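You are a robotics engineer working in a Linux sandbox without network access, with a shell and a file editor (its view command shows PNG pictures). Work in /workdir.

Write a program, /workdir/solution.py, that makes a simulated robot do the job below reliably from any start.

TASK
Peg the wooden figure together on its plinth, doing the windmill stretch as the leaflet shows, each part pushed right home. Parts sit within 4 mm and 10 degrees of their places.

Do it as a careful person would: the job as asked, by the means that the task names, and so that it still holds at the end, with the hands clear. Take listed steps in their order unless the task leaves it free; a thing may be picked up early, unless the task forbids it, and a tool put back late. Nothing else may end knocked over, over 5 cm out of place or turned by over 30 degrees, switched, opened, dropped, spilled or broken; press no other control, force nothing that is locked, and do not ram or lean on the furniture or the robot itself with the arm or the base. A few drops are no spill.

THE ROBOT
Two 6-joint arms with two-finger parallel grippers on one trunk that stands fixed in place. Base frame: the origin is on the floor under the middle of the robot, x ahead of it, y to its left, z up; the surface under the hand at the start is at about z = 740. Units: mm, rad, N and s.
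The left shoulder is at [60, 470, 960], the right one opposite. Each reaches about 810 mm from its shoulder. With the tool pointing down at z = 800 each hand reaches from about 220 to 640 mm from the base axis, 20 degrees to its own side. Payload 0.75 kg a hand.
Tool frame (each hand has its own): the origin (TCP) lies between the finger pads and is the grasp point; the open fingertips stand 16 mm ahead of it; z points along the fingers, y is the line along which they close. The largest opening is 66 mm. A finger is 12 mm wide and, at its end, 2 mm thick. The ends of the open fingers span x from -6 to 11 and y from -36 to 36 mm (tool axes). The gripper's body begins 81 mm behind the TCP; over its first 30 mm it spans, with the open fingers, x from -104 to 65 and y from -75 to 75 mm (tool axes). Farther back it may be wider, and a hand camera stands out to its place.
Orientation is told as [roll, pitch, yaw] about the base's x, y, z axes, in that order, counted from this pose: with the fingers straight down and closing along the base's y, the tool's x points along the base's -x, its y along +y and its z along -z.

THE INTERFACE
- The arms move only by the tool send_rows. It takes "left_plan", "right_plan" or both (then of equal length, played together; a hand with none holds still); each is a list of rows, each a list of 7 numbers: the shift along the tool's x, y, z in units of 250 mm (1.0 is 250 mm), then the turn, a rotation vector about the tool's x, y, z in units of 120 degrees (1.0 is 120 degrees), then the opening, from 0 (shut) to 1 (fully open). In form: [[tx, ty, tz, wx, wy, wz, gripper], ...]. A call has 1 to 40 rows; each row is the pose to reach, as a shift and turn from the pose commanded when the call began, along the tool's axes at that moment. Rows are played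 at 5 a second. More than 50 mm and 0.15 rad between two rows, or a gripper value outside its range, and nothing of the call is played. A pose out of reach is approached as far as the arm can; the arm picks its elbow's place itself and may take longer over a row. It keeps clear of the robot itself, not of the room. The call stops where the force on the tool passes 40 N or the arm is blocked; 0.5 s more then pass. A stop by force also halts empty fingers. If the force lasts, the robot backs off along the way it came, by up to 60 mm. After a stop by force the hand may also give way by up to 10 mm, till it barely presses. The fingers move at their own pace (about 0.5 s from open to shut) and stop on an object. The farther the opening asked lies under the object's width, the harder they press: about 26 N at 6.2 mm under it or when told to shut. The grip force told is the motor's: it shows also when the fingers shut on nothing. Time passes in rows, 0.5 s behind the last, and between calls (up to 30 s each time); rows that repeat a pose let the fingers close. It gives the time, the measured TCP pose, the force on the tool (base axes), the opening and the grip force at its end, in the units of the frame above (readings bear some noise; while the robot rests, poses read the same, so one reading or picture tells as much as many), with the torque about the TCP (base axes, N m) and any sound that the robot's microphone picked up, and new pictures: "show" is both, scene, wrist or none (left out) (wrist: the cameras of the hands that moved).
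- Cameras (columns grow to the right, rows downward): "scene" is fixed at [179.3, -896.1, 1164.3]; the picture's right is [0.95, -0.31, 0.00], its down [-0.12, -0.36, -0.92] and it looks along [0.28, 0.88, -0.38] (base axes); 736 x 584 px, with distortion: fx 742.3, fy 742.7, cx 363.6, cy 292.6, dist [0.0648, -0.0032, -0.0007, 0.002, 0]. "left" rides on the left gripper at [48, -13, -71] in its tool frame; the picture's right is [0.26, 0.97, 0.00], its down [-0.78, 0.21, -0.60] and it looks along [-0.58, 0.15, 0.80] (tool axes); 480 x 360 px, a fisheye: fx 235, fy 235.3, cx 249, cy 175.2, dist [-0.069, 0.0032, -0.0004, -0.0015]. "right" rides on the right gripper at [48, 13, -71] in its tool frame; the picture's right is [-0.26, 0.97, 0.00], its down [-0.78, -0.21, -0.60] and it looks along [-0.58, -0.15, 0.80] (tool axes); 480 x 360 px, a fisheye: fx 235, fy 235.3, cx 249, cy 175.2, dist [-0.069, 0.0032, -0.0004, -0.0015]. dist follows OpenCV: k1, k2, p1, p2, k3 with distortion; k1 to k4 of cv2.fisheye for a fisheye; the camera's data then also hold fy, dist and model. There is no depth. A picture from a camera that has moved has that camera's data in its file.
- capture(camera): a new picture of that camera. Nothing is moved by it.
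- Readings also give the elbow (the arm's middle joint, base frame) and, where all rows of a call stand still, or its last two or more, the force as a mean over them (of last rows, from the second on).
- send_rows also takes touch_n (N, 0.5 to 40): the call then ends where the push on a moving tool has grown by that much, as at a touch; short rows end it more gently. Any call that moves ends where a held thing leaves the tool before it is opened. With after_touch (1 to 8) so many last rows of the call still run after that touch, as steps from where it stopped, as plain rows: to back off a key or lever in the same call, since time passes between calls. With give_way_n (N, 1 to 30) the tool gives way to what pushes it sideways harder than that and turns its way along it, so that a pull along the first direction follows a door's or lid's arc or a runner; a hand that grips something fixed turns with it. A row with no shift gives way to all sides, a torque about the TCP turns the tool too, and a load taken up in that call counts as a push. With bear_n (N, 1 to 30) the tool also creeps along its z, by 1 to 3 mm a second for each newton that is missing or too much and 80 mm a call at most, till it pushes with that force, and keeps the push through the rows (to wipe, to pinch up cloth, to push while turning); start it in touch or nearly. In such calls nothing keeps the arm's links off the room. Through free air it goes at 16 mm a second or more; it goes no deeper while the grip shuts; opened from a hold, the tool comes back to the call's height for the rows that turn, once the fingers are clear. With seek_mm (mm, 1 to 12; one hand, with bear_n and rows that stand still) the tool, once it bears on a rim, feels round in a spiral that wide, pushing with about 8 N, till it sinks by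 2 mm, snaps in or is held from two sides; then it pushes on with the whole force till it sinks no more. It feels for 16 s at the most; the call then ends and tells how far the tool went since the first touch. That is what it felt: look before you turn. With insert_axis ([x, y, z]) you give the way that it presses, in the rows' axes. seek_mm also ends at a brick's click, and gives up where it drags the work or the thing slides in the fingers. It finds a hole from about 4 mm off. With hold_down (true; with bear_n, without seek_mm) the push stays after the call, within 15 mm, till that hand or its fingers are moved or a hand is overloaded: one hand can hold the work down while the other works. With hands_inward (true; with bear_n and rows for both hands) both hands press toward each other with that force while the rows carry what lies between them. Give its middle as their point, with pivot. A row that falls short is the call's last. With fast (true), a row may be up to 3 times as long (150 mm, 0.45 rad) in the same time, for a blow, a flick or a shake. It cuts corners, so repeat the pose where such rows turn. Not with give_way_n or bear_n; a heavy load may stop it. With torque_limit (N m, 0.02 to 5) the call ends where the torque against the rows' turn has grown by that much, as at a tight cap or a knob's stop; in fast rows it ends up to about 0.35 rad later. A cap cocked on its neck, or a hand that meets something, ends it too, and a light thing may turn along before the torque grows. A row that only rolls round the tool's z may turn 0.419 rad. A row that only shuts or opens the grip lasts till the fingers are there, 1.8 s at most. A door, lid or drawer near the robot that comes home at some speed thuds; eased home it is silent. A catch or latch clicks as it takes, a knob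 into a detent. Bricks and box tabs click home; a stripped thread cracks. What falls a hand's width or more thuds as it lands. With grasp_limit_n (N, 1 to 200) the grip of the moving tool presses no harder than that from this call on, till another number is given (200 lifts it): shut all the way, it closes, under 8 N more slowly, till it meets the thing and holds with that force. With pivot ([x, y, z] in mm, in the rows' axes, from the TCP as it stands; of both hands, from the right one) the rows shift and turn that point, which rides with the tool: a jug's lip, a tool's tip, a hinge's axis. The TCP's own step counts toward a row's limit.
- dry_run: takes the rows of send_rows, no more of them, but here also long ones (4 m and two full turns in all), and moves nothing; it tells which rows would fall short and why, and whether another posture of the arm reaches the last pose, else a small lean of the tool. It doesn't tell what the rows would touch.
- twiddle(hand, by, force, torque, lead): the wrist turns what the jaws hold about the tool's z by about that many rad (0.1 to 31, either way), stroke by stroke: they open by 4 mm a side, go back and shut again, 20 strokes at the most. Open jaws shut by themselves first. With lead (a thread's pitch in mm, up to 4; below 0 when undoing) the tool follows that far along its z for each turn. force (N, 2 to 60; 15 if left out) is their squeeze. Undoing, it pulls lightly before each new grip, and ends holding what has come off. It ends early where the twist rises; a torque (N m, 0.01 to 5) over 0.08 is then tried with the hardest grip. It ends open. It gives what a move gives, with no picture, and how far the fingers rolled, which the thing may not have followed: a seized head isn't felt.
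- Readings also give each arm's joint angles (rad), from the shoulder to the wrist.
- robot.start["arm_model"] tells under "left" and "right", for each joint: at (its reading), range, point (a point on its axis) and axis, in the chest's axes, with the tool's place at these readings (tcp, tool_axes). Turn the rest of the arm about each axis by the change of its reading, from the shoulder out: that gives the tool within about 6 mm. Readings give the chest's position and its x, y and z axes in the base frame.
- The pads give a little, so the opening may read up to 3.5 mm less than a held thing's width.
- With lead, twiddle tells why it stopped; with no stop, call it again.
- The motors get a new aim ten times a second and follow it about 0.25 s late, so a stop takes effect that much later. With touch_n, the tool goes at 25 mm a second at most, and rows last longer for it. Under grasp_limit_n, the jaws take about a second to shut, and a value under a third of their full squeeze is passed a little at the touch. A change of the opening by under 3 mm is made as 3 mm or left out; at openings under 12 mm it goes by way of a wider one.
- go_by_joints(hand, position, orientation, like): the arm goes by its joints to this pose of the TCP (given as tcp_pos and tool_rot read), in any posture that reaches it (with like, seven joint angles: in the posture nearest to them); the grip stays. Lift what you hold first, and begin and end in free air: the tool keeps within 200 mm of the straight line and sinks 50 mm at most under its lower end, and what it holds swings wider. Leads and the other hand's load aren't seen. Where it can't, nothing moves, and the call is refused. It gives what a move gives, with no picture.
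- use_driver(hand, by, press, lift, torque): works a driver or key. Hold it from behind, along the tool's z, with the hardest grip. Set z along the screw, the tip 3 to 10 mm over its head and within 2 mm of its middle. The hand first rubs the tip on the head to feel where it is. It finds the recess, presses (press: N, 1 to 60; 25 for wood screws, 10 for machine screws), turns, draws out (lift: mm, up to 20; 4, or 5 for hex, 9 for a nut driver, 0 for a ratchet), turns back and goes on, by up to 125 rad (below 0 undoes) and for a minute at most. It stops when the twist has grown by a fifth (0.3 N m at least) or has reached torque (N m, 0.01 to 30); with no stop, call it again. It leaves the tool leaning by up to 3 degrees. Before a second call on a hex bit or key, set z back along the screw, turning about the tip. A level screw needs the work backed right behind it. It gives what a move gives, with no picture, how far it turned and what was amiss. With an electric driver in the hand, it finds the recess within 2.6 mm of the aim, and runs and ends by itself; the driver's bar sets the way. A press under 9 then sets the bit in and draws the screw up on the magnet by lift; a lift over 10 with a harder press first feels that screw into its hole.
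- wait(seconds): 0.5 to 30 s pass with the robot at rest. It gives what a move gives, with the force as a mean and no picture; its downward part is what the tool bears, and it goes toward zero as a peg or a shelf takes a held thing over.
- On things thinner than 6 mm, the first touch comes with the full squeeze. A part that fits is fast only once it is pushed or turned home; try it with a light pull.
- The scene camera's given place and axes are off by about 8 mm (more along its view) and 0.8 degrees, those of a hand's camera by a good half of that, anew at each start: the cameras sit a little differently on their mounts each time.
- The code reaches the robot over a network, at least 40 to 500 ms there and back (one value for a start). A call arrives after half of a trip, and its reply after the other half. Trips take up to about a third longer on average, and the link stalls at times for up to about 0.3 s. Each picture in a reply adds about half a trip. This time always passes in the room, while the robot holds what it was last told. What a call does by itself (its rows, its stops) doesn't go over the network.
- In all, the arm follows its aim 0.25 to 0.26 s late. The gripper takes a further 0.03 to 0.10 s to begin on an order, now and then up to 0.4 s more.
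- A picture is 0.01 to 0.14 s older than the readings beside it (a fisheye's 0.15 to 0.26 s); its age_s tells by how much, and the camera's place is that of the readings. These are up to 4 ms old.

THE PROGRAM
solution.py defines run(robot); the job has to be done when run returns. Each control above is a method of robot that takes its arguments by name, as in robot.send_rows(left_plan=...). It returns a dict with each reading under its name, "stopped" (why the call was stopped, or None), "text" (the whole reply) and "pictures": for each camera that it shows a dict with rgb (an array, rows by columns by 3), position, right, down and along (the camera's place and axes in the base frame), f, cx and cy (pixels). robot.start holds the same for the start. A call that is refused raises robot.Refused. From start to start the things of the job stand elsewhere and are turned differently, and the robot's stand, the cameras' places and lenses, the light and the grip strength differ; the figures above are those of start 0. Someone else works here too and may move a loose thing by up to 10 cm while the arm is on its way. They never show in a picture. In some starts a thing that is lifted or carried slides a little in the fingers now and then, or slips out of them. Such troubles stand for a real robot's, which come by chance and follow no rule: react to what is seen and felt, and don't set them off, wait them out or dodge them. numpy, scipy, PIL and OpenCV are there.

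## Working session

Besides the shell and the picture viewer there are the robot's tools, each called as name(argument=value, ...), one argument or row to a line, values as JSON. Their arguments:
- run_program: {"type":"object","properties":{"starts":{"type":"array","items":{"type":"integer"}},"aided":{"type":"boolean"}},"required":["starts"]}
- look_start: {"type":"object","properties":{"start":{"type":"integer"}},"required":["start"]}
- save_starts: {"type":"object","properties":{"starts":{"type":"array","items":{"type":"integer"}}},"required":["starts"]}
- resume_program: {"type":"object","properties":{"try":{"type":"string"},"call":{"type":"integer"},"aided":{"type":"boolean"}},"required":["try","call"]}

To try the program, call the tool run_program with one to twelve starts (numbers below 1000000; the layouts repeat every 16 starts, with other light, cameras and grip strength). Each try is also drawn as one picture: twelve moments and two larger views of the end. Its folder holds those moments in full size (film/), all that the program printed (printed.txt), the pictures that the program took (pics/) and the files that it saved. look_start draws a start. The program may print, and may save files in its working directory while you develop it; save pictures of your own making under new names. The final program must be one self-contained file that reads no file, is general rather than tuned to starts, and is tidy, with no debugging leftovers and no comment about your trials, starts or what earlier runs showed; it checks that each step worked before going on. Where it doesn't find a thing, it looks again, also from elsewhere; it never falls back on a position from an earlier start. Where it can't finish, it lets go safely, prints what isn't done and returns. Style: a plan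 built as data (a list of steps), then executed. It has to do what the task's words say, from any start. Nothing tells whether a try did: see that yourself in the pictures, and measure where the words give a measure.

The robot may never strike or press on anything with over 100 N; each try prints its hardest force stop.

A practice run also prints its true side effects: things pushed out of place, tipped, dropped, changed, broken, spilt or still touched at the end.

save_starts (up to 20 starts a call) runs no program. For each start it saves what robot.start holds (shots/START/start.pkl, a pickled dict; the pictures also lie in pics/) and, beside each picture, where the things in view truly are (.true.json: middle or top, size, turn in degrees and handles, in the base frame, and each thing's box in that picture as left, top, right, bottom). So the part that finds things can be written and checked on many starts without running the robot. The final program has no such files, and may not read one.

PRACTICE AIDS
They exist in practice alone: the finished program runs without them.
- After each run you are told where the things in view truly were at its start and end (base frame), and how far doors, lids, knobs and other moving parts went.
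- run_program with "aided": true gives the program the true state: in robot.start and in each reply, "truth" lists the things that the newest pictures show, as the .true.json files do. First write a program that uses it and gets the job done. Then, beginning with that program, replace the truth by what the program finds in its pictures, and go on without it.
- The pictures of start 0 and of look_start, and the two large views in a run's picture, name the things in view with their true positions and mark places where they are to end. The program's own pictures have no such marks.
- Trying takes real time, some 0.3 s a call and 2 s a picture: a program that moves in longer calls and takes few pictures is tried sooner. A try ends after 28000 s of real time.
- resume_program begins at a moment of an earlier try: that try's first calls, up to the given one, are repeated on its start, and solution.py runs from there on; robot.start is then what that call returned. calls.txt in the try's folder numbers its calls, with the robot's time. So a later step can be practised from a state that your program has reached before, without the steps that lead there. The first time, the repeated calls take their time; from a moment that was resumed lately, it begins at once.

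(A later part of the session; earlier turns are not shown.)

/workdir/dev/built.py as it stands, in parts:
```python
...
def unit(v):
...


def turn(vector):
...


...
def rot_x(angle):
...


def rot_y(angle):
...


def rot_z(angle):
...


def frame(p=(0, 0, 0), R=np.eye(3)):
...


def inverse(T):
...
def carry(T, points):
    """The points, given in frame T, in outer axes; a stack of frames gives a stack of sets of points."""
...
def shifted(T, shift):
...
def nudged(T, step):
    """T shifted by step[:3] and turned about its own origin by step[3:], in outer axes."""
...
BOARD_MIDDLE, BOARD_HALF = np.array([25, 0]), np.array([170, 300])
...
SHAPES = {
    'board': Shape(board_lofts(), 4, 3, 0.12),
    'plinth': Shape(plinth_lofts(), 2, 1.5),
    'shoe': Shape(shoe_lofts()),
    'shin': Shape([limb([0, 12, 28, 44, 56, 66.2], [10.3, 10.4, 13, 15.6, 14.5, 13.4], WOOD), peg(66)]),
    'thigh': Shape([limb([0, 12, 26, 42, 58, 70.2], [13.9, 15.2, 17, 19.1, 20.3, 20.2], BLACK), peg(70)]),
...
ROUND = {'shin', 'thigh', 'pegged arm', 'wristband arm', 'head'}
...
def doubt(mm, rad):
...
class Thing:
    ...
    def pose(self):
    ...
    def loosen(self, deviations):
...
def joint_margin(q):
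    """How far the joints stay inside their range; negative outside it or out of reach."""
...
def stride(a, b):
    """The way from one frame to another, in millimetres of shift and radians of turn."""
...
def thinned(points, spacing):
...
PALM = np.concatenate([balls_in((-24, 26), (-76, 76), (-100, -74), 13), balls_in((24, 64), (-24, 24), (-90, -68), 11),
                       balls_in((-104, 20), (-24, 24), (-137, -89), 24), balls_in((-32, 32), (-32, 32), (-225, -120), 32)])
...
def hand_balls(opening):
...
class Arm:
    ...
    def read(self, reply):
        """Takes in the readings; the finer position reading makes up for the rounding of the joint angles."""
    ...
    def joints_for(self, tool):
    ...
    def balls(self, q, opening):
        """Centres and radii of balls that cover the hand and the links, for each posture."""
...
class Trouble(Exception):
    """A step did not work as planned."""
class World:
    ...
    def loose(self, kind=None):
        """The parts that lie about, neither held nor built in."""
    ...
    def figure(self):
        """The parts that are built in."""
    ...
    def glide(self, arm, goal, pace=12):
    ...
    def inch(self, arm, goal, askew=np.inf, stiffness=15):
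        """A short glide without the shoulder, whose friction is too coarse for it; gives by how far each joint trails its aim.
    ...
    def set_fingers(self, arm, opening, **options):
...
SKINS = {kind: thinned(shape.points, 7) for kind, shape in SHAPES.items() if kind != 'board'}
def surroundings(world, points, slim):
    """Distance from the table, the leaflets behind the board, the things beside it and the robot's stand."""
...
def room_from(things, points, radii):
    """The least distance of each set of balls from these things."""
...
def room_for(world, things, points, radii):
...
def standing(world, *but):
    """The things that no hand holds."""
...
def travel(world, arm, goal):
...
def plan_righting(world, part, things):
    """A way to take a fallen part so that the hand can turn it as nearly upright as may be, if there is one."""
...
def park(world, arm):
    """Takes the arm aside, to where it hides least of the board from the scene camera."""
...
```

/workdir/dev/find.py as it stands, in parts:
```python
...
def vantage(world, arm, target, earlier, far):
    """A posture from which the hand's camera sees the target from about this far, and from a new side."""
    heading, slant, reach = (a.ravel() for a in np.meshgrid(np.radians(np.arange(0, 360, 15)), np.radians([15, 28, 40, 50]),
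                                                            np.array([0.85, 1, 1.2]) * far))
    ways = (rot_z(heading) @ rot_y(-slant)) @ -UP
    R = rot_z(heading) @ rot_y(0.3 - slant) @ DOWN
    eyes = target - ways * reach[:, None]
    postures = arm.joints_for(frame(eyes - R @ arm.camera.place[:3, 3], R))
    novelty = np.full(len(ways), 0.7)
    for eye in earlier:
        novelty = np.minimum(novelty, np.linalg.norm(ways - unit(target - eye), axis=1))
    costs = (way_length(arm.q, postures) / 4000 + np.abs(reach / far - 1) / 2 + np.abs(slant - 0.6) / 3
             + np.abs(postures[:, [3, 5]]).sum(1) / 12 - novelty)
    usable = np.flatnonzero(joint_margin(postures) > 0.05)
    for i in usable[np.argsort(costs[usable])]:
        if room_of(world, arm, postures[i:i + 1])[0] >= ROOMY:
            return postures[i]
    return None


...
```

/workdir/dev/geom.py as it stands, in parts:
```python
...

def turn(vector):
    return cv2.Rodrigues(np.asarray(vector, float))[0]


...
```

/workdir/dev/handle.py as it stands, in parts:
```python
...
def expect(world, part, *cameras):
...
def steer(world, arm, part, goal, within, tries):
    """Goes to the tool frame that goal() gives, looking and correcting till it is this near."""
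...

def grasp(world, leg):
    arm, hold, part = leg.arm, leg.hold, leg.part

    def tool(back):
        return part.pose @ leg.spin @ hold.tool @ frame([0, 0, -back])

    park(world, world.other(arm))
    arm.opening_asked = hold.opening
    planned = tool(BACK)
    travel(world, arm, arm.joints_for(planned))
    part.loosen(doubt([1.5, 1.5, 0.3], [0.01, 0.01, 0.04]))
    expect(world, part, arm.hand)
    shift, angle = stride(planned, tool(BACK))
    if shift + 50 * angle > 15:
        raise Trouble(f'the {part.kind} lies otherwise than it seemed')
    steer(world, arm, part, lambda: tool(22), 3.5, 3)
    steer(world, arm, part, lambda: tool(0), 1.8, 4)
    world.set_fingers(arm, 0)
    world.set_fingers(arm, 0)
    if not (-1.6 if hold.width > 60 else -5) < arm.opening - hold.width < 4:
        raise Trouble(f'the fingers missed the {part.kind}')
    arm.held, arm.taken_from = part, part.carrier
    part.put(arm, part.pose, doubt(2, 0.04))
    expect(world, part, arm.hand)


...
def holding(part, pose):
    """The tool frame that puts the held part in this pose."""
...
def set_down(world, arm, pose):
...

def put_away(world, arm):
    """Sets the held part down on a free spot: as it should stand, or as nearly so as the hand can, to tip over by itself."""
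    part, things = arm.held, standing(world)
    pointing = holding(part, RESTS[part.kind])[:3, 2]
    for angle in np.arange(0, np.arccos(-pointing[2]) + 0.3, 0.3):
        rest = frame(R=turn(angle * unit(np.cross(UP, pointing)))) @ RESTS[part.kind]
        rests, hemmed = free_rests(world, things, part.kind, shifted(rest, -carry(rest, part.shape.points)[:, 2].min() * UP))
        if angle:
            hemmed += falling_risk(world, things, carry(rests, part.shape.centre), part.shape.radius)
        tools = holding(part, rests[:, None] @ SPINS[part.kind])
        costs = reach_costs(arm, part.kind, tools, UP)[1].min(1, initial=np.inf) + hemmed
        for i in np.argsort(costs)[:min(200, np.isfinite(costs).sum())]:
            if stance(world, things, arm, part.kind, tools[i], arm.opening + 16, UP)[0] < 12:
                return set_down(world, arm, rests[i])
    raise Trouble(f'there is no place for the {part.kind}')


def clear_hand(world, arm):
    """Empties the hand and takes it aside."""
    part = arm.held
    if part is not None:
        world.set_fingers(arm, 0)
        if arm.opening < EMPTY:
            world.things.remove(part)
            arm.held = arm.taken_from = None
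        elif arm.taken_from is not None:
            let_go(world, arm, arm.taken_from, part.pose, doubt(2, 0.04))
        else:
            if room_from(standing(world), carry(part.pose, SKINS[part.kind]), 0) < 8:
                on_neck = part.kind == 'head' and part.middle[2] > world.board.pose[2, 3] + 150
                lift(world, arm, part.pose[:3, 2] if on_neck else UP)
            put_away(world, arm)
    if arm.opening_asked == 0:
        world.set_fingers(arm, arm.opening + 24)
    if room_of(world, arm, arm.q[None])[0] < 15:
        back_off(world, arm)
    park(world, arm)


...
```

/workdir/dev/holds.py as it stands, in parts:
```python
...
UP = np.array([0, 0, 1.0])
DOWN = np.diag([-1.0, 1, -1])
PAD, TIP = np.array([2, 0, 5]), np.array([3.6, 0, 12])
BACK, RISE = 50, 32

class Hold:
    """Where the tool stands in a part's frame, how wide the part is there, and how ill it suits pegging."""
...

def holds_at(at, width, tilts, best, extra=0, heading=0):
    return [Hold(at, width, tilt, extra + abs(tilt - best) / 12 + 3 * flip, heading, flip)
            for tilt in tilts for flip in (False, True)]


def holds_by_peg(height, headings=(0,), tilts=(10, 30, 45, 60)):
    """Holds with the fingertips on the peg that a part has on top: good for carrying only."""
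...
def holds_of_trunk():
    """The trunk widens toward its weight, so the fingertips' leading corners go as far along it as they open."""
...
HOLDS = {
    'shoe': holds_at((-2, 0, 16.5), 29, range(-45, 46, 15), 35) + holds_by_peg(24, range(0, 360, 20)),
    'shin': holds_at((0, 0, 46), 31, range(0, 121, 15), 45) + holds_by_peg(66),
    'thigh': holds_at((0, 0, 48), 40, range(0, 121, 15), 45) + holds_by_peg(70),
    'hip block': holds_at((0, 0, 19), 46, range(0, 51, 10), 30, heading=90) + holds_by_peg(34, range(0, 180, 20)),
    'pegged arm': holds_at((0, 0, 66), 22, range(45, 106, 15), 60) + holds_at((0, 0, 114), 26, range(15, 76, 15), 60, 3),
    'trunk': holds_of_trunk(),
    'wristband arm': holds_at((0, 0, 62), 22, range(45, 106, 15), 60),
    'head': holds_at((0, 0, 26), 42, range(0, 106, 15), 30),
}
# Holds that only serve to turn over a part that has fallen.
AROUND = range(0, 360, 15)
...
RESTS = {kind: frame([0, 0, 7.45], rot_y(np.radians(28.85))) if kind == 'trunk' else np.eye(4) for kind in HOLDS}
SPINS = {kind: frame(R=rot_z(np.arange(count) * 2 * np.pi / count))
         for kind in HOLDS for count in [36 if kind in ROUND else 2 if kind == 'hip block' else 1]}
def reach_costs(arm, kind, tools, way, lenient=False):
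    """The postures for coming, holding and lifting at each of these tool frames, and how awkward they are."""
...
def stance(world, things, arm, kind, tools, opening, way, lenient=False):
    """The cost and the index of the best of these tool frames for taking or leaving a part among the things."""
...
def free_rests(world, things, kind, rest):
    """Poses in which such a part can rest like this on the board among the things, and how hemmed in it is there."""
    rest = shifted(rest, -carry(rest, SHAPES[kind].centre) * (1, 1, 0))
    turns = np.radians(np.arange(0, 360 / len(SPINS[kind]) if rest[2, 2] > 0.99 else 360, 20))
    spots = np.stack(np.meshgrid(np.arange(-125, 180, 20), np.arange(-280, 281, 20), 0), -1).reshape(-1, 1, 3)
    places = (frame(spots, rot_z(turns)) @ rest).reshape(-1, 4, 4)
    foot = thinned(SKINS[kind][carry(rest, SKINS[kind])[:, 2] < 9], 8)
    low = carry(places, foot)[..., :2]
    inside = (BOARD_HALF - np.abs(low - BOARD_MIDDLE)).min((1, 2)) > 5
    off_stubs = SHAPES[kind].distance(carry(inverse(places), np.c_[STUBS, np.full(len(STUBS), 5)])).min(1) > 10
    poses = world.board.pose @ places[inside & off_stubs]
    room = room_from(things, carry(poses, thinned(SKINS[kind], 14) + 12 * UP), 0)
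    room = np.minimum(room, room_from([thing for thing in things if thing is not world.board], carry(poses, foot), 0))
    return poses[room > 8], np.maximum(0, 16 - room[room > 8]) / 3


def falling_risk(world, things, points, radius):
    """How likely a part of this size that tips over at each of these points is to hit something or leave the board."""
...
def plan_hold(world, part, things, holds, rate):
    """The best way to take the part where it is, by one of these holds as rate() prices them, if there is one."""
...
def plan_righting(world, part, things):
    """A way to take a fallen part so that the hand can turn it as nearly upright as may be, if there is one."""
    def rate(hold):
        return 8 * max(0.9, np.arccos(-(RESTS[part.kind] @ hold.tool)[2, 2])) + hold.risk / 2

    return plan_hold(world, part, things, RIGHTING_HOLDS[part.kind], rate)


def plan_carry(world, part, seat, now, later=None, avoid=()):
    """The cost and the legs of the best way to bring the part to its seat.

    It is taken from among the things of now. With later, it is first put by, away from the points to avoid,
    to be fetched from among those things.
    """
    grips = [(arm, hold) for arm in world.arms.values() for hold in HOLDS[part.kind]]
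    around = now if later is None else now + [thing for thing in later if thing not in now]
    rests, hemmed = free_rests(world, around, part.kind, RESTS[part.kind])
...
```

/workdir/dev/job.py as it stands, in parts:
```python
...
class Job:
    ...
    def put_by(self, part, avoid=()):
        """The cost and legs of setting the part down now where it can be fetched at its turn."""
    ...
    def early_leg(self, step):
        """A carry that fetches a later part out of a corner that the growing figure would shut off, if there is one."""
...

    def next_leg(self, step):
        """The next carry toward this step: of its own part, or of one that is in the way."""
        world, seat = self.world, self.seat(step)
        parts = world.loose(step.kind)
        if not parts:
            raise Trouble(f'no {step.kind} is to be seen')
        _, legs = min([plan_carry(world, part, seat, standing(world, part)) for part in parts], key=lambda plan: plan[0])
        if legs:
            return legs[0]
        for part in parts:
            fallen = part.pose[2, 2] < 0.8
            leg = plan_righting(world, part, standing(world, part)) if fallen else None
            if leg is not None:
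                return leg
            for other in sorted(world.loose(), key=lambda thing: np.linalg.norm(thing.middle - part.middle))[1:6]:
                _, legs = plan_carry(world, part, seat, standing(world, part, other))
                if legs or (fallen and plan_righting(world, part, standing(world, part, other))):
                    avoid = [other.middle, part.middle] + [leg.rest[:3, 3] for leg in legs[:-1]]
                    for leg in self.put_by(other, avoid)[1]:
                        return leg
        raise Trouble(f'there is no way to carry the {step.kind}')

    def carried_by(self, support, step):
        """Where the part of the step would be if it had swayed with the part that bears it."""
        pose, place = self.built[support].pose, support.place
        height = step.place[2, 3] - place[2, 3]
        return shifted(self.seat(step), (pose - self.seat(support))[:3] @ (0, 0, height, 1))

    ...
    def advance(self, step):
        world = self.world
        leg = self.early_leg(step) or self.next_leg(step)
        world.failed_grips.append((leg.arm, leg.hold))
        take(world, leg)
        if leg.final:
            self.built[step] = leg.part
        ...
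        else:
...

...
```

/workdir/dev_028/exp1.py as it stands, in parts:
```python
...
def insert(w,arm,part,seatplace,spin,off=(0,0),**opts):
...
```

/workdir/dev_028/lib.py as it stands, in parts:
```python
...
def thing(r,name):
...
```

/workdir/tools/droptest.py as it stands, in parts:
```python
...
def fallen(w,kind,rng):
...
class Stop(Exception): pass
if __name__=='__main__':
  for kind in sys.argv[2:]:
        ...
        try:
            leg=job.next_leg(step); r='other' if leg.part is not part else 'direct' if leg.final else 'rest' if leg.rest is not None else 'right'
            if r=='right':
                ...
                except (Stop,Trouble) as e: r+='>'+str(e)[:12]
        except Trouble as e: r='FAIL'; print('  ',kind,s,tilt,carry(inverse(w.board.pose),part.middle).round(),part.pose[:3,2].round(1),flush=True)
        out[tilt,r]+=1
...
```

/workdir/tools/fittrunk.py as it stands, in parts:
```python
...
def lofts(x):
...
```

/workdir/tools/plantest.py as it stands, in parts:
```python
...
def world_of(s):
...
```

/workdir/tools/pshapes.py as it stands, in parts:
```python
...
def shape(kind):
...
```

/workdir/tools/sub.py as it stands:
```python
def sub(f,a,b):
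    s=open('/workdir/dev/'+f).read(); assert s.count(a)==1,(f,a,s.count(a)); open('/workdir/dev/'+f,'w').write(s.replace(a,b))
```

```bash
cd /workdir; cp -r dev dev_032; python3 - <<'EOF'
import sys; sys.path.insert(0,'tools')
from sub import sub
sub('holds.py',"PAD, TIP = np.array([2, 0, 5]), np.array([3.6, 0, 12])","PAD, SHALLOW, TIP = np.array([[2, 0, 5], [3, 0, 10], [3.6, 0, 12]])")
sub('holds.py','''def holds_at(at, width, tilts, best, extra=0, heading=0):
    return [Hold(at, width, tilt, extra + abs(tilt - best) / 12 + 3 * flip, heading, flip)
            for tilt in tilts for flip in (False, True)]
''','''def holds_at(at, width, tilts, best, extra=0, heading=0, pad=PAD):
    return [Hold(at, width, tilt, extra + abs(tilt - best) / 12 + 3 * flip, heading, flip, pad)
            for tilt in tilts for flip in (False, True)]
''')
sub('holds.py','''    'pegged arm': holds_at((0, 0, 66), 22, range(45, 106, 15), 60) + holds_at((0, 0, 114), 26, range(15, 76, 15), 60, 3),
    'trunk': holds_of_trunk(),
    'wristband arm': holds_at((0, 0, 62), 22, range(45, 106, 15), 60),
''','''    'pegged arm': (holds_at((0, 0, 66), 22, range(45, 106, 15), 60) + holds_at((0, 0, 114), 26, range(15, 76, 15), 60, 3)
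                   + holds_at((0, 0, 66), 22, range(45, 106, 15), 60, 2, pad=SHALLOW)),
    'trunk': holds_of_trunk(),
    'wristband arm': (holds_at((0, 0, 62), 22, range(45, 106, 15), 60)
                      + holds_at((0, 0, 62), 22, range(45, 106, 15), 60, 2, pad=SHALLOW)),
''')
s=open('dev/holds.py').read()
a=s.index('# Holds that only serve'); b=s.index('RESTS = ')
s=s[:a]+'''

def holds_across(kind, heights):
    """Shallow holds across a round part that lies."""
    loft = SHAPES[kind].lofts[0]
    return [Hold((0, 0, z), 2 * np.interp(z, loft.levels, loft.outlines[:, 0, 0]), tilt, np.inf, pad=SHALLOW)
            for z in heights for tilt in range(45, 151, 15)]


def holds_on_faces(at, width, pointing):
    """Holds with the fingertips on the underside and the top of a part that lies on its side."""
    holds = [Hold((0, 0, 0), width, tilt, np.inf, 0, flip, TIP) for tilt in range(-45, 46, 15) for flip in (False, True)]
    for hold in holds:
        hold.tool = frame(at, rot_z(np.radians(pointing - 90)) @ rot_x(np.pi / 2)) @ hold.tool
    return holds


# Further holds, which only serve to pick up a part that has fallen.
AROUND = range(0, 360, 15)
RIGHTING_HOLDS = {
    'shoe': (holds_at((-2, 0, 10), 30, range(60, 301, 20), 0, pad=SHALLOW) + holds_by_peg(24, AROUND, (75, 90, 105, 120))
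             + holds_on_faces((0, 9.5, 12), 24, -90) + holds_on_faces((0, -9.5, 12), 24, 90)),
    'shin': holds_across('shin', (8, 30, 46, 60)),
    'thigh': holds_across('thigh', (10, 28, 46, 62)),
    'hip block': (holds_at((0, 0, 12), 45, range(60, 181, 15), 0, heading=90, pad=SHALLOW)
                  + holds_at((0, 0, 12), 45, range(105, 166, 15), 0, heading=-90, pad=SHALLOW)
                  + holds_by_peg(34, AROUND[:12], (75, 90, 105))
                  + [hold for y in (-16, 16) for side in (-1, 1) for hold in holds_on_faces((10 * side, y, 17), 34, 90 + 90 * side)]),
    'pegged arm': holds_across('pegged arm', (8, 36, 66, 92, 120)),
    'trunk': holds_by_peg(106, AROUND, (30, 50, 70, 90)) + [
        Hold((0, 0, 6), 32, tilt, np.inf, heading, pad=TIP) for tilt in (120, 140, 160, 180) for heading in AROUND[::2]],
    'wristband arm': holds_across('wristband arm', (14, 38, 62, 90, 109)),
    'head': holds_across('head', (22,)),
}
'''+s[b:]
s=s.replace("plan_hold(world, part, things, RIGHTING_HOLDS[part.kind], rate)","plan_hold(world, part, things, HOLDS[part.kind] + RIGHTING_HOLDS[part.kind], rate)")
open('dev/holds.py','w').write(s)
s=open('dev/handle.py').read()
a=s.index('def put_away'); b=s.index('def clear_hand')
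s=s[:a]+'''def put_away(world, arm):
    """Sets the held part down on a free spot: as it should stand, or as nearly so as the hand can, to tip over by itself."""
    part, things, best = arm.held, standing(world), (np.inf, None)
    pointing = holding(part, RESTS[part.kind])[:3, 2]
    for angle in (0, np.pi / 2) if part.kind in ROUND else np.arange(0, np.arccos(-pointing[2]) + 0.15, 0.15):
        rest = frame(R=turn(angle * unit(np.cross(UP, pointing)))) @ RESTS[part.kind]
        rests, extras = free_rests(world, things, part.kind, shifted(rest, -carry(rest, part.shape.points)[:, 2].min() * UP))
        if angle:
            extras += 60 * angle + falling_risk(world, things, carry(rests, part.shape.centre), part.shape.radius)
        tools = holding(part, rests[:, None] @ SPINS[part.kind])
        costs = reach_costs(arm, part.kind, tools, UP)[1].min(1, initial=np.inf) + extras
        for i in np.argsort(costs)[:150]:
            if costs[i] >= best[0]:
                break
            cost = stance(world, things, arm, part.kind, tools[i], arm.opening + 16, UP)[0] + extras[i]
            best = min(best, (cost, rests[i]), key=lambda found: found[0])
    if best[1] is None:
        raise Trouble(f'there is no place for the {part.kind}')
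    set_down(world, arm, best[1])


'''+s[b:]
open('dev/handle.py','w').write(s)
EOF
python3 tools/build.py; (python3 tools/droptest.py 16 shoe "hip block" trunk head > /tmp/d1.txt 2>&1 &) ; timeout 560 python3 tools/droptest.py 16 "pegged arm" shin "wristband arm" thigh; cat /tmp/d1.txt
```

```text
2370 lines
pegged arm [((0, 'direct'), 1), ((90, 'direct'), 8), ((90, 'other'), 2), ((90, 'right>0'), 3), ((90, 'right>there is no '), 2)] 44s
   shin 10 90 [186. 144.  15.] [-0.3 -0.9  0.1]
   shin 1 90 [141.   6.  14.] [0.  1.  0.1]
   shin 8 90 [151.  85.  15.] [ 0.9 -0.5  0.1]
   shin 4 90 [141. 145.  15.] [1.  0.  0.1]
shin [((90, 'FAIL'), 4), ((90, 'direct'), 2), ((90, 'rest'), 8), ((90, 'right>0'), 1), ((90, 'right>there is no '), 1)] 40s
   wristband arm 13 90 [ 83. 184.  12.] [-0.2 -1.  -0. ]
   wristband arm 13 90 [146. 231.  11.] [ 0.9  0.3 -0. ]
   wristband arm 8 90 [151.  85.  12.] [ 0.9 -0.4 -0. ]
wristband arm [((90, 'FAIL'), 3), ((90, 'direct'), 7), ((90, 'right>0'), 3), ((90, 'right>there is no '), 3)] 38s
thigh [((0, 'direct'), 1), ((90, 'direct'), 6), ((90, 'other'), 3), ((90, 'rest'), 5), ((90, 'right>there is no '), 1)] 26s
   shoe 1 0 [186. 144.  17.] [-0. -0.  1.]
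   shoe 1 105 [112. 127.  13.] [-0.6 -0.8 -0.3]
   shoe 0 105 [190. 176.  13.] [-0.5  0.8 -0.3]
shoe [((0, 'FAIL'), 1), ((0, 'rest'), 2), ((90, 'rest'), 2), ((90, 'right>15'), 1), ((90, 'right>there is no '), 1), ((105, 'FAIL'), 2), ((105, 'right>there is no '), 7)] 80s
   hip block 1 150 [98. 98. 21.] [ 0.3  0.4 -0.9]
   hip block 13 90 [196. 165.  23.] [-0.4  0.9  0. ]
   hip block 8 150 [128.  83.  21.] [-0.5 -0.2 -0.9]
/workdir/dev/built.py:1910: RuntimeWarning: invalid value encountered in arccos
  for angle in (0, np.pi / 2) if part.kind in ROUND else np.arange(0, np.arccos(-pointing[2]) + 0.15, 0.15):
Traceback (most recent call last):
  File "/workdir/tools/droptest.py", line 34, in <module>
    try: put_away(w,arm)
         ~~~~~~~~^^^^^^^
  File "/workdir/dev/built.py", line 1910, in put_away
    for angle in (0, np.pi / 2) if part.kind in ROUND else np.arange(0, np.arccos(-pointing[2]) + 0.15, 0.15):
                                                           ~~~~~~~~~^^^^^^^^^^^^^^^^^^^^^^^^^^^^^^^^^^^^^^^^^
ValueError: arange: cannot compute length
```

```bash
cd /workdir; python3 - <<'EOF'
import sys; sys.path.insert(0,'tools')
from sub import sub
sub('holds.py',"carry(poses, thinned(SKINS[kind], 14) + 12 * UP), 0)","carry(shifted(poses, 12 * UP), thinned(SKINS[kind], 14)), 0)")
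sub('geom.py','''def turn(vector):''','''def slant(v):
    """The angle between a unit vector and the vertical."""
    return np.arctan2(np.hypot(v[0], v[1]), v[2])


def turn(vector):''')
sub('holds.py',"np.arccos(-(RESTS[part.kind] @ hold.tool)[2, 2])","slant(-(RESTS[part.kind] @ hold.tool)[:3, 2])")
sub('handle.py',"np.arccos(-pointing[2]) + 0.15","slant(-pointing) + 0.15")
EOF
grep -n "slant" dev/find.py; sed -i 's/heading, slant, reach/heading, tilt, reach/; s/rot_y(-slant)/rot_y(-tilt)/; s/0.3 - slant/0.3 - tilt/; s/slant - 0.6/tilt - 0.6/' dev/find.py
python3 tools/build.py; (python3 tools/droptest.py 16 shoe "hip block" trunk > /tmp/d1.txt 2>&1 &) ; timeout 560 python3 tools/droptest.py 16 "pegged arm" shin "wristband arm" thigh head | grep -v '^  '; sleep 100; cat /tmp/d1.txt
```

```text
200:    heading, slant, reach = (a.ravel() for a in np.meshgrid(np.radians(np.arange(0, 360, 15)), np.radians([15, 28, 40, 50]),
202:    ways = (rot_z(heading) @ rot_y(-slant)) @ -UP
203:    R = rot_z(heading) @ rot_y(0.3 - slant) @ DOWN
209:    costs = (way_length(arm.q, postures) / 4000 + np.abs(reach / far - 1) / 2 + np.abs(slant - 0.6) / 3
2375 lines
pegged arm [((0, 'direct'), 1), ((90, 'direct'), 8), ((90, 'other'), 2), ((90, 'right>0'), 3), ((90, 'right>90'), 2)] 49s
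shin [((90, 'FAIL'), 4), ((90, 'direct'), 2), ((90, 'rest'), 8), ((90, 'right>0'), 1), ((90, 'right>90'), 1)] 41s
wristband arm [((90, 'FAIL'), 3), ((90, 'direct'), 7), ((90, 'right>0'), 3), ((90, 'right>90'), 3)] 40s
thigh [((0, 'direct'), 1), ((90, 'direct'), 6), ((90, 'other'), 3), ((90, 'rest'), 5), ((90, 'right>90'), 1)] 25s
head [((105, 'FAIL'), 3), ((105, 'direct'), 11), ((105, 'right>90'), 2)] 16s
   shoe 1 0 [186. 144.  17.] [-0. -0.  1.]
   shoe 1 105 [112. 127.  13.] [-0.6 -0.8 -0.3]
   shoe 0 105 [190. 176.  13.] [-0.5  0.8 -0.3]
shoe [((0, 'FAIL'), 1), ((0, 'rest'), 2), ((90, 'rest'), 2), ((90, 'right>15'), 1), ((90, 'right>45'), 1), ((105, 'FAIL'), 2), ((105, 'right>30'), 3), ((105, 'right>45'), 4)] 88s
   hip block 1 150 [98. 98. 21.] [ 0.3  0.4 -0.9]
   hip block 13 90 [196. 165.  23.] [-0.4  0.9  0. ]
   hip block 8 150 [128.  83.  21.] [-0.5 -0.2 -0.9]
hip block [((0, 'direct'), 1), ((0, 'rest'), 1), ((90, 'FAIL'), 1), ((90, 'rest'), 8), ((90, 'right>0'), 1), ((90, 'right>30'), 1), ((150, 'FAIL'), 2), ((150, 'right>there is no '), 1)] 29s
```

```bash
cd /workdir; sleep 60; tail -n +9 /tmp/d1.txt; pgrep -f droptest
```

```text
   trunk 6 165 [180.  95.  45.] [ 0.3  0.1 -1. ]
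   trunk 13 90 [172. 105.  33.] [0.9 0.5 0. ]
trunk [((90, 'FAIL'), 1), ((90, 'right>30'), 10), ((90, 'right>60'), 2), ((165, 'FAIL'), 1), ((165, 'right>45'), 1), ((165, 'right>75'), 1)] 218s
```

```bash
cd /workdir; python3 - <<'EOF'
s=open('tools/droptest.py').read()
s=s.replace("part.pose[:3,2].round(1),flush=True)","part.pose[:3,2].round(1),w.board.pose[:2,3],'bare:',plan_righting(w,part,w.things[:2]+w.figure()) is not None,'reach:',min(reach_costs(a,kind,part.pose@SPINS[kind]@h.tool,UP)[1].min() for a in w.arms.values() for h in HOLDS[kind]+RIGHTING_HOLDS[kind])<99,flush=True)")
open('tools/droptest.py','w').write(s)
EOF
(python3 tools/droptest.py 24 shoe "hip block" > /tmp/d1.txt 2>&1 &) ; timeout 560 python3 tools/droptest.py 30 shin "wristband arm" head; sleep 30; cat /tmp/d1.txt
```

```text
   shin 10 90 [186. 144.  15.] [-0.3 -0.9  0.1] [460. -75.] bare: False reach: True
   shin 1 90 [141.   6.  14.] [0.  1.  0.1] [ 510. -125.] bare: False reach: True
   shin 8 90 [151.  85.  15.] [ 0.9 -0.5  0.1] [ 460. -175.] bare: False reach: True
   shin 4 90 [141. 145.  15.] [1.  0.  0.1] [ 460. -125.] bare: False reach: True
   shin 8 90 [123. 166.  15.] [-0.3 -0.9  0.1] [ 460. -175.] bare: False reach: True
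   shin 1 90 [125. 110.  15.] [-0.8  0.6  0.1] [ 510. -125.] bare: False reach: True
shin [((0, 'direct'), 2), ((0, 'rest'), 1), ((90, 'FAIL'), 6), ((90, 'direct'), 3), ((90, 'rest'), 13), ((90, 'right>0'), 3), ((90, 'right>90'), 2)] 80s
   wristband arm 13 90 [ 83. 184.  12.] [-0.2 -1.  -0. ] [ 410. -175.] bare: False reach: True
   wristband arm 13 90 [146. 231.  11.] [ 0.9  0.3 -0. ] [ 410. -175.] bare: False reach: True
   wristband arm 8 90 [151.  85.  12.] [ 0.9 -0.4 -0. ] [ 460. -175.] bare: False reach: True
   wristband arm 2 90 [123. 166.  12.] [-0.3 -0.9 -0. ] [ 410. -175.] bare: False reach: True
   wristband arm 13 90 [141. -70.  12.] [-0.6 -0.8 -0. ] [ 410. -175.] bare: False reach: True
   wristband arm 1 90 [   7. -238.   11.] [-0.1 -1.  -0. ] [ 510. -125.] bare: False reach: True
wristband arm [((0, 'direct'), 1), ((90, 'FAIL'), 6), ((90, 'direct'), 15), ((90, 'right>0'), 3), ((90, 'right>90'), 5)] 69s
   head 10 105 [186. 144.  19.] [-0.4 -0.9 -0.2] [460. -75.] bare: False reach: True
   head 1 105 [141.   6.  19.] [ 0.1  1.  -0.2] [ 510. -125.] bare: False reach: True
   head 2 105 [151.  85.  19.] [ 0.9 -0.4 -0.2] [ 410. -175.] bare: False reach: True
   head 13 0 [114.  16.  31.] [ 0. -0.  1.] [ 410. -175.] bare: False reach: True
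   head 1 105 [125. 110.  20.] [-0.7  0.7 -0.2] [ 510. -125.] bare: False reach: False
head [((0, 'FAIL'), 1), ((0, 'direct'), 2), ((105, 'FAIL'), 4), ((105, 'direct'), 21), ((105, 'right>90'), 2)] 27s
   shoe 1 0 [186. 144.  17.] [-0. -0.  1.] [ 510. -125.] bare: False reach: False
   shoe 1 105 [112. 127.  13.] [-0.6 -0.8 -0.3] [ 510. -125.] bare: False reach: False
   shoe 0 105 [190. 176.  13.] [-0.5  0.8 -0.3] [ 410. -125.] bare: False reach: True
   shoe 8 105 [ 54. 231.  13.] [ 0.8  0.6 -0.3] [ 460. -175.] bare: True reach: True
shoe [((0, 'FAIL'), 1), ((0, 'direct'), 2), ((0, 'rest'), 3), ((90, 'rest'), 2), ((90, 'right>15'), 2), ((90, 'right>45'), 1), ((105, 'FAIL'), 3), ((105, 'right>30'), 3), ((105, 'right>45'), 7)] 119s
   hip block 1 150 [98. 98. 21.] [ 0.3  0.4 -0.9] [ 510. -125.] bare: False reach: True
   hip block 13 90 [196. 165.  23.] [-0.4  0.9  0. ] [ 410. -175.] bare: False reach: True
   hip block 8 150 [128.  83.  21.] [-0.5 -0.2 -0.9] [ 460. -175.] bare: False reach: True
   hip block 0 150 [ 194. -318.   12.] [-0.   0.5 -0.9] [ 410. -125.] bare: False reach: True
hip block [((0, 'direct'), 3), ((0, 'rest'), 1), ((90, 'FAIL'), 1), ((90, 'rest'), 8), ((90, 'right>0'), 1), ((90, 'right>30'), 3), ((150, 'FAIL'), 3), ((150, 'right>30'), 1), ((150, 'right>60'), 1), ((150, 'right>90'), 1), ((150, 'right>there is no '), 1)] 72s
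```

```bash
cd /workdir; python3 - <<'EOF'
import sys; sys.path.insert(0,'tools')
from sub import sub
sub('holds.py','''def plan_carry(world''','''class Shove:
    """A sweep of this arm's shut fingers from a tool frame, given in the part's frame, along a shift."""

    def __init__(self, part, arm, tool, shift):
        self.part, self.arm, self.tool, self.shift = part, arm, tool, shift


def plan_shove(world, part, things):
    """A way to shove a part that cannot be taken toward the robot and away from the things, if there is one."""
    rng, skin, count = world.rng, carry(part.pose, SKINS[part.kind]), 300
    ways = rot_z(rng.uniform(0, 2 * np.pi, count))[:, :, 0]
    rooms = room_from(things, skin + ways[:, None, None] * np.linspace(0, SWEEP, 5)[:, None, None] + 5 * UP, 0)
    after = carry(inverse(world.board.pose), part.middle + SWEEP * ways)[:, :2]
    others = np.concatenate([carry(thing.pose, SKINS[thing.kind]) for thing in things if thing is not world.board])
    gains = (np.minimum(cdist(part.middle + SWEEP * ways, others).min(1), 90) - SWEEP * ways[:, 0] + rng.normal(0, 8, count)
             - 3 * np.maximum(0, np.abs(after - BOARD_MIDDLE) - BOARD_HALF + 40).sum(1))
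    for i in sorted(np.flatnonzero(rooms.min(1) > min(rooms[0, 0], 2) - 1), key=lambda i: -gains[i]):
        for arm in list(world.arms.values()) * 6:
            x, y, _ = part.middle - arm.shoulder
            R = rot_z(np.arctan2(y, x) + rng.normal(0, 0.5)) @ rot_y(-rng.uniform(0, 1.1)) @ DOWN @ rot_z(rng.normal(0, 0.7))
            spot = (part.middle + skin[rng.integers(len(skin))]) / 2
            tools = frame(spot - R @ (4, 0, 16) - ways[i] * np.arange(0, 70, 3)[:, None], R)
            fingers = carry(tools, hand_balls(0)[len(PALM):, :3])
            tool = tools[np.argmax(room_from([part], fingers, 0) > 5)]
            q = arm.joints_for(shifted(tool, np.r_[-BACK * R[:, 2:].T, -20 * R[:, 2:].T, np.outer((0, 0.5, 1), ways[i] * SWEEP)]))
            if joint_margin(q).min() > 0.02 and np.ptp(q, axis=0).max() < 0.8:
                points, radii = arm.balls(q, 0)
                if min(room_for(world, things, points, radii).min(), room_from([part], points[:3], radii).min()) > 3:
                    return Shove(part, arm, inverse(part.pose) @ tool, ways[i] * SWEEP)
    return None


def plan_carry(world''')
sub('holds.py','BACK, RISE = 50, 32','BACK, RISE, SWEEP = 50, 32, 45')
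s=open('dev/handle.py').read()
a=s.index('def grasp'); b=s.index("    world.set_fingers(arm, 0)\n    world.set_fingers(arm, 0)")
s=s[:a]+'''def approach(world, arm, part, place, opening):
    """Brings the tool, opened this wide, to this frame on the part."""
    def tool(back):
        return part.pose @ place @ frame([0, 0, -back])

    park(world, world.other(arm))
    arm.opening_asked = opening
    planned = tool(BACK)
    travel(world, arm, arm.joints_for(planned))
    part.loosen(doubt([1.5, 1.5, 0.3], [0.01, 0.01, 0.04]))
    expect(world, part, arm.hand)
    shift, angle = stride(planned, tool(BACK))
    if shift + 50 * angle > 15:
        raise Trouble(f'the {part.kind} lies otherwise than it seemed')
    steer(world, arm, part, lambda: tool(22), 3.5, 3)
    steer(world, arm, part, lambda: tool(0), 1.8, 4)


def shove(world, plan):
    """Shoves a part along; where it ends up has to be found anew."""
    arm = plan.arm
    approach(world, arm, plan.part, plan.tool, 0)
    world.things.remove(plan.part)
    world.inch(arm, shifted(arm.pose, plan.shift))
    world.glide(arm, shifted(arm.pose @ frame([0, 0, -BACK]), -plan.shift / 4))
    park(world, arm)


def grasp(world, leg):
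    arm, hold, part = leg.arm, leg.hold, leg.part
    approach(world, arm, part, leg.spin @ hold.tool, hold.opening)
'''+s[b:]
open('dev/handle.py','w').write(s)
s=open('dev/job.py').read()
a=s.index('    def next_leg'); b=s.index('    def carried_by')
s=s[:a]+'''    def next_move(self, step):
        """The next move toward this step: of its own part, or of one that is in the way."""
        world, seat = self.world, self.seat(step)
        parts = world.loose(step.kind)
        if not parts:
            raise Trouble(f'no {step.kind} is to be seen')
        _, legs = min([plan_carry(world, part, seat, standing(world, part)) for part in parts], key=lambda plan: plan[0])
        if legs:
            return legs[0]
        for part in parts:
            move = (plan_righting(world, part, standing(world, part)) or self.clearing_leg(part, seat)
                    or plan_shove(world, part, standing(world, part)))
            if move:
                return move
        raise Trouble(f'there is no way to carry the {step.kind}')

    def clearing_leg(self, part, seat):
        """A carry of another part that lets this one be fetched, if there is one."""
        world = self.world
        for other in sorted(world.loose(), key=lambda thing: np.linalg.norm(thing.middle - part.middle))[1:6]:
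            _, legs = plan_carry(world, part, seat, standing(world, part, other))
            if legs or plan_righting(world, part, standing(world, part, other)):
                avoid = [other.middle, part.middle] + [leg.rest[:3, 3] for leg in legs[:-1]]
                for leg in self.put_by(other, avoid)[1]:
                    return leg
        return None

'''+s[b:]
open('dev/job.py','w').write(s)
sub('job.py','''        leg = self.early_leg(step) or self.next_leg(step)
''','''        leg = self.early_leg(step) or self.next_move(step)
        if isinstance(leg, Shove):
            return shove(world, leg)
''')
sub('holds.py','''    return plan_hold(world, part, things, HOLDS[part.kind] + RIGHTING_HOLDS[part.kind], rate)''','''    fallen = slant(part.pose[:3, 2]) > 0.65
    return plan_hold(world, part, things, HOLDS[part.kind] + RIGHTING_HOLDS[part.kind], rate) if fallen else None''')
s=open('tools/droptest.py').read()
s=s.replace("leg=job.next_leg(step); r='other'","""leg=job.next_move(step); n=0
            while isinstance(leg,Shove) and n<6:
                n+=1; a=np.cross(carry(part.pose@leg.tool,[4,0,16])-part.middle,unit(leg.shift))[2]/40; part.place=inverse(w.board.pose)@shifted(nudged(part.pose,np.r_[0,0,0,0,0,np.clip(a,-.8,.8)]),leg.shift*.8); leg=job.next_move(step)
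            if n: print('   shoves',n,kind,carry(inverse(w.board.pose),part.middle).round(),flush=True)
            if isinstance(leg,Shove): raise Trouble('')
            r='other'""")
open('tools/droptest.py','w').write(s)
EOF
python3 tools/build.py; (python3 tools/droptest.py 24 shoe "hip block" > /tmp/d1.txt 2>&1 &) ; timeout 560 python3 tools/droptest.py 30 shin "wristband arm" head; sleep 30; cat /tmp/d1.txt
```

```text
2429 lines
   shin 10 90 [186. 144.  15.] [-0.3 -0.9  0.1] [460. -75.] bare: False reach: True
   shin 1 90 [152.  41.  14.] [0.2 1.  0.1] [ 510. -125.] bare: False reach: True
   shin 8 90 [133. 116.  15.] [ 0.9 -0.5  0.1] [ 460. -175.] bare: False reach: True
   shin 4 90 [141. 145.  15.] [1.  0.  0.1] [ 460. -125.] bare: False reach: True
   shin 8 90 [123. 166.  15.] [-0.3 -0.9  0.1] [ 460. -175.] bare: False reach: True
   shin 1 90 [125. 110.  15.] [-0.8  0.6  0.1] [ 510. -125.] bare: False reach: True
shin [((0, 'direct'), 2), ((0, 'rest'), 1), ((90, 'FAIL'), 6), ((90, 'direct'), 3), ((90, 'rest'), 13), ((90, 'right>0'), 3), ((90, 'right>90'), 2)] 105s
   shoves 1 wristband arm [ 78. 188.  12.]
   shoves 1 wristband arm [114. 254.  11.]
   wristband arm 8 90 [151.  85.  12.] [ 0.9 -0.4 -0. ] [ 460. -175.] bare: False reach: True
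   shoves 4 wristband arm [ 64. 227.  12.]
   shoves 3 wristband arm [ 102. -157.   12.]
   shoves 5 wristband arm [-134. -227.   11.]
wristband arm [((0, 'direct'), 1), ((90, 'FAIL'), 1), ((90, 'direct'), 17), ((90, 'right>0'), 3), ((90, 'right>90'), 8)] 120s
   head 10 105 [186. 144.  19.] [-0.4 -0.9 -0.2] [460. -75.] bare: False reach: True
   head 1 105 [141.   6.  19.] [ 0.1  1.  -0.2] [ 510. -125.] bare: False reach: True
   head 2 105 [151.  85.  19.] [ 0.9 -0.4 -0.2] [ 410. -175.] bare: False reach: True
   head 13 0 [114.  16.  31.] [ 0. -0.  1.] [ 410. -175.] bare: False reach: True
   head 1 105 [125. 110.  20.] [-0.7  0.7 -0.2] [ 510. -125.] bare: False reach: False
head [((0, 'FAIL'), 1), ((0, 'direct'), 2), ((105, 'FAIL'), 4), ((105, 'direct'), 21), ((105, 'right>90'), 2)] 47s
   shoe 1 0 [186. 144.  17.] [-0. -0.  1.] [ 510. -125.] bare: False reach: False
   shoe 1 105 [112. 127.  13.] [-0.6 -0.8 -0.3] [ 510. -125.] bare: False reach: False
   shoe 0 105 [190. 176.  13.] [-0.5  0.8 -0.3] [ 410. -125.] bare: False reach: True
   shoves 1 shoe [ 80. 258.  13.]
shoe [((0, 'FAIL'), 1), ((0, 'direct'), 2), ((0, 'rest'), 3), ((90, 'rest'), 2), ((90, 'right>15'), 2), ((90, 'right>45'), 1), ((105, 'FAIL'), 2), ((105, 'right>30'), 3), ((105, 'right>45'), 8)] 134s
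   hip block 1 150 [98. 98. 21.] [ 0.3  0.4 -0.9] [ 510. -125.] bare: False reach: True
   hip block 13 90 [196. 165.  23.] [-0.4  0.9  0. ] [ 410. -175.] bare: False reach: True
   hip block 8 150 [128.  83.  21.] [-0.5 -0.2 -0.9] [ 460. -175.] bare: False reach: True
   shoves 5 hip block [  21. -318.   12.]
hip block [((0, 'direct'), 3), ((0, 'rest'), 1), ((90, 'FAIL'), 1), ((90, 'rest'), 8), ((90, 'right>0'), 1), ((90, 'right>30'), 3), ((150, 'FAIL'), 2), ((150, 'right>30'), 1), ((150, 'right>60'), 1), ((150, 'right>90'), 1), ((150, 'right>there is no '), 2)] 93s
```

```bash
cd /workdir; cat > tools/dropdbg.py <<'EOF'
import sys; sys.path[:0]=['/workdir/dev','/workdir/tools']
from droptest import *
def case(kind,s,mid,ax):
    w=world_of(s); job=Job(w); step=[x for x in STEPS if x.kind==kind][-1]
    for st in STEPS[:STEPS.index(step)]:
        p=(w.loose(st.kind) or [w.add(st.kind,w.board,np.eye(4),doubt(1,.01))])[0]; p.put(w.plinth,job.seat(st),doubt(1,.01)); job.built[st]=p
    for p in w.loose(kind): w.things.remove(p)
    ax=unit(ax); R=turn(unit(np.cross(UP,ax))*slant(ax))
    part=w.add(kind,w.board,w.board.pose@frame(mid-R@SHAPES[kind].centre,R),doubt(1,.01))
    return w,job,part
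if __name__=='__main__':
  for c in [('shin',8,[151,85,15],[.9,-.5,.1]),('shin',4,[141,145,15],[1,0,.1]),('head',2,[151,85,19],[.9,-.4,-.2]),('head',1,[141,6,19],[.1,1,-.2])]:
    w,job,part=case(*c); things=standing(w,part); rng=w.rng; print(c)
    cnt=collections.Counter()
    for arm in list(w.arms.values())*300:
        x,y,_=part.middle-arm.shoulder
        R=rot_z(np.arctan2(y,x)+rng.normal(0,.5))@rot_y(-rng.uniform(0,1.1))@DOWN@rot_z(rng.normal(0,.7))
        tool=frame(part.middle-R@(4,0,16),R); q=arm.joints_for(shifted(tool,np.array([-50*R[:,2],[0,0,0]])))
        if joint_margin(q).min()<.02: cnt[arm.hand,'reach']+=1; continue
        P,r=arm.balls(q,0); bad=[t.kind for t in things if room_from([t],P,r).min()<3]+['surr']*int((surroundings(w,P,r==0)-r).min()<3)
        cnt[arm.hand,*bad]+=1
    print(cnt.most_common())
EOF
python3 tools/dropdbg.py
```

```text
('shin', 8, [151, 85, 15], [0.9, -0.5, 0.1])
[(('left', 'reach'), 300), (('right', 'reach'), 182), (('right', 'shin'), 44), (('right', 'shoe', 'shin'), 18), (('right', 'shin', 'trunk'), 11), (('right', 'plinth', 'shoe', 'shin'), 10), (('right', 'plinth', 'shoe', 'shoe', 'shin'), 9), (('right', 'plinth', 'shoe', 'shin', 'trunk'), 7), (('right',), 7), (('right', 'shoe', 'shin', 'trunk'), 3), (('right', 'board', 'plinth', 'shoe', 'shoe', 'shin', 'surr'), 3), (('right', 'board', 'shin', 'surr'), 1), (('right', 'board', 'plinth', 'shoe', 'shin'), 1), (('right', 'board', 'plinth', 'shoe', 'shin', 'surr'), 1), (('right', 'plinth', 'shin'), 1), (('right', 'board', 'plinth', 'shoe', 'shin', 'trunk'), 1), (('right', 'board', 'plinth', 'shoe', 'shin', 'trunk', 'surr'), 1)]
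('shin', 4, [141, 145, 15], [1, 0, 0.1])
[(('right', 'reach'), 300), (('left', 'reach'), 246), (('left', 'trunk'), 20), (('left', 'board', 'thigh', 'pegged arm', 'trunk'), 16), (('left', 'board', 'pegged arm', 'trunk'), 7), (('left', 'thigh', 'trunk'), 3), (('left', 'board', 'trunk'), 3), (('left', 'board', 'thigh', 'trunk'), 2), (('left', 'board', 'thigh', 'pegged arm', 'trunk', 'surr'), 2), (('left', 'board', 'trunk', 'surr'), 1)]
('head', 2, [151, 85, 19], [0.9, -0.4, -0.2])
[(('left', 'reach'), 300), (('right', 'reach'), 109), (('right', 'shin', 'thigh', 'hip block', 'trunk', 'wristband arm'), 46), (('right', 'thigh', 'hip block', 'trunk', 'wristband arm'), 23), (('right', 'thigh', 'hip block', 'trunk'), 14), (('right', 'shin', 'shin', 'thigh', 'thigh', 'hip block', 'trunk'), 13), (('right', 'shin', 'thigh', 'thigh', 'hip block', 'trunk'), 11), (('right', 'shin', 'thigh', 'hip block', 'trunk'), 8), (('right', 'shin', 'thigh', 'thigh', 'hip block', 'trunk', 'wristband arm'), 7), (('right', 'shoe', 'shin', 'shin', 'thigh', 'thigh', 'hip block', 'trunk'), 7), (('right', 'plinth', 'shoe', 'shoe', 'shin', 'shin', 'thigh', 'thigh', 'hip block', 'trunk'), 6), (('right', 'plinth', 'shoe', 'shin', 'shin', 'thigh', 'thigh', 'hip block', 'pegged arm', 'trunk', 'wristband arm'), 5), (('right', 'shoe', 'shin', 'thigh', 'hip block', 'pegged arm', 'trunk', 'wristband arm'), 5), (('right', 'shoe', 'shin', 'thigh', 'hip block', 'trunk', 'wristband arm'), 4), (('right', 'plinth', 'shoe', 'shoe', 'shin', 'shin', 'thigh', 'thigh', 'hip block'), 4), (('right', 'plinth', 'shoe', 'shin', 'thigh', 'hip block', 'pegged arm', 'trunk', 'wristband arm'), 3), (('right', 'shin', 'shin', 'thigh', 'thigh', 'hip block', 'trunk', 'wristband arm'), 3), (('right', 'thigh', 'thigh', 'hip block', 'trunk'),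 3), (('right', 'plinth', 'shoe', 'shin', 'shin', 'thigh', 'thigh', 'hip block', 'trunk'), 3), (('right', 'hip block', 'trunk', 'wristband arm'), 3), (('right', 'plinth', 'shoe', 'shin', 'thigh', 'pegged arm', 'trunk', 'wristband arm'), 2), (('right', 'hip block', 'trunk'), 2), (('right', 'shin', 'hip block', 'trunk', 'wristband arm'), 1), (('right', 'shin'), 1), (('right', 'shoe', 'shin', 'thigh', 'trunk', 'wristband arm'), 1), (('right', 'shin', 'thigh'), 1), (('right', 'plinth', 'shoe', 'shin', 'shin', 'thigh', 'thigh', 'pegged arm', 'trunk'), 1), (('right', 'plinth', 'shoe', 'shoe', 'shin', 'shin', 'thigh', 'thigh', 'pegged arm', 'trunk'), 1), (('right', 'shin', 'thigh', 'trunk', 'wristband arm'), 1), (('right',), 1), (('right', 'thigh'), 1), (('right', 'board', 'plinth', 'shoe', 'shoe', 'shin', 'shin', 'thigh', 'thigh', 'hip block', 'pegged arm', 'surr'), 1), (('right', 'shoe', 'shin', 'thigh', 'thigh', 'hip block', 'pegged arm', 'trunk', 'wristband arm'), 1), (('right', 'shin', 'shin', 'thigh', 'thigh', 'hip block'), 1), (('right', 'plinth', 'shoe', 'shin', 'shin', 'thigh', 'pegged arm', 'trunk', 'wristband arm'), 1), (('right', 'plinth', 'shoe', 'shin', 'shin', 'thigh', 'thigh', 'hip block'), 1), (('right', 'board', 'plinth', 'shoe', 'shin', 'thigh', 'pegged arm', 'trunk', 'wristband arm'), 1), (('right', 'shin', 'shin', 'thigh', 'thigh'), 1), (('right', 'shoe', 'shin', 'shin', 'thigh', 'hip block'), 1), (('right', 'shin', 'thigh', 'hip block'), 1), (('right', 'plinth', 'shoe', 'shoe', 'shin', 'shin', 'thigh', 'thigh', 'hip block', 'pegged arm', 'trunk'), 1)]
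('head', 1, [141, 6, 19], [0.1, 1, -0.2])
[(('left', 'reach'), 300), (('right', 'reach'), 216), (('right', 'shin', 'shin', 'thigh', 'thigh', 'hip block', 'trunk'), 10), (('right', 'plinth', 'shoe', 'shin', 'shin', 'thigh', 'thigh', 'hip block', 'pegged arm', 'trunk', 'shoe'), 8), (('right', 'shin', 'thigh', 'thigh', 'hip block', 'trunk'), 8), (('right', 'shin', 'shin', 'thigh', 'thigh', 'hip block', 'trunk', 'wristband arm'), 6), (('right', 'shin', 'shin', 'thigh', 'thigh', 'hip block', 'trunk', 'shoe'), 5), (('right', 'shin', 'thigh', 'thigh', 'hip block', 'trunk', 'shoe'), 5), (('right', 'shoe', 'shin', 'shin', 'thigh', 'thigh', 'hip block', 'pegged arm', 'trunk', 'shoe'), 4), (('right', 'plinth', 'shin', 'thigh', 'shoe'), 4), (('right', 'shin', 'thigh', 'hip block', 'shoe'), 3), (('right', 'shin', 'thigh', 'hip block'), 3), (('right', 'shoe', 'shin', 'shin', 'thigh', 'thigh', 'hip block', 'pegged arm', 'trunk', 'wristband arm'), 2), (('right', 'shin'), 2), (('right', 'shin', 'shin', 'thigh', 'thigh', 'hip block'), 2), (('right', 'plinth', 'shin', 'shin', 'thigh', 'thigh', 'hip block', 'pegged arm', 'trunk', 'shoe'), 2), (('right', 'shin', 'thigh', 'shoe'), 2), (('right', 'shin', 'thigh', 'hip block', 'trunk'), 2), (('right', 'shoe', 'shin', 'shin', 'thigh', 'thigh', 'hip block', 'pegged arm', 'trunk', 'wristband arm', 'shoe'), 2), (('right', 'shin', 'thigh'), 2), (('right', 'shoe', 'shin', 'shin', 'thigh', 'thigh', 'hip block', 'pegged arm', 'trunk'), 1), (('right', 'plinth', 'shin', 'thigh'), 1), (('right', 'shin', 'shin', 'thigh', 'hip block', 'trunk'), 1), (('right', 'shin', 'thigh', 'thigh', 'hip block', 'shoe'), 1), (('right', 'board', 'plinth', 'shin', 'thigh', 'surr'), 1), (('right', 'shin', 'shin', 'thigh', 'thigh', 'hip block', 'pegged arm', 'trunk', 'wristband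 arm', 'shoe'), 1), (('right', 'shin', 'shin', 'thigh', 'thigh', 'hip block', 'pegged arm', 'trunk', 'shoe'), 1), (('right', 'shin', 'shin', 'thigh', 'thigh', 'hip block', 'trunk', 'wristband arm', 'shoe'), 1), (('right', 'plinth', 'shoe', 'shin', 'shin', 'thigh', 'thigh', 'pegged arm', 'trunk', 'shoe'), 1), (('right', 'plinth', 'shin', 'thigh', 'thigh', 'hip block', 'trunk', 'shoe'), 1), (('right', 'board', 'plinth', 'shoe', 'shin', 'shin', 'thigh', 'thigh', 'pegged arm', 'trunk', 'shoe'), 1), (('right', 'plinth', 'shin', 'thigh', 'hip block', 'shoe'), 1)]
```

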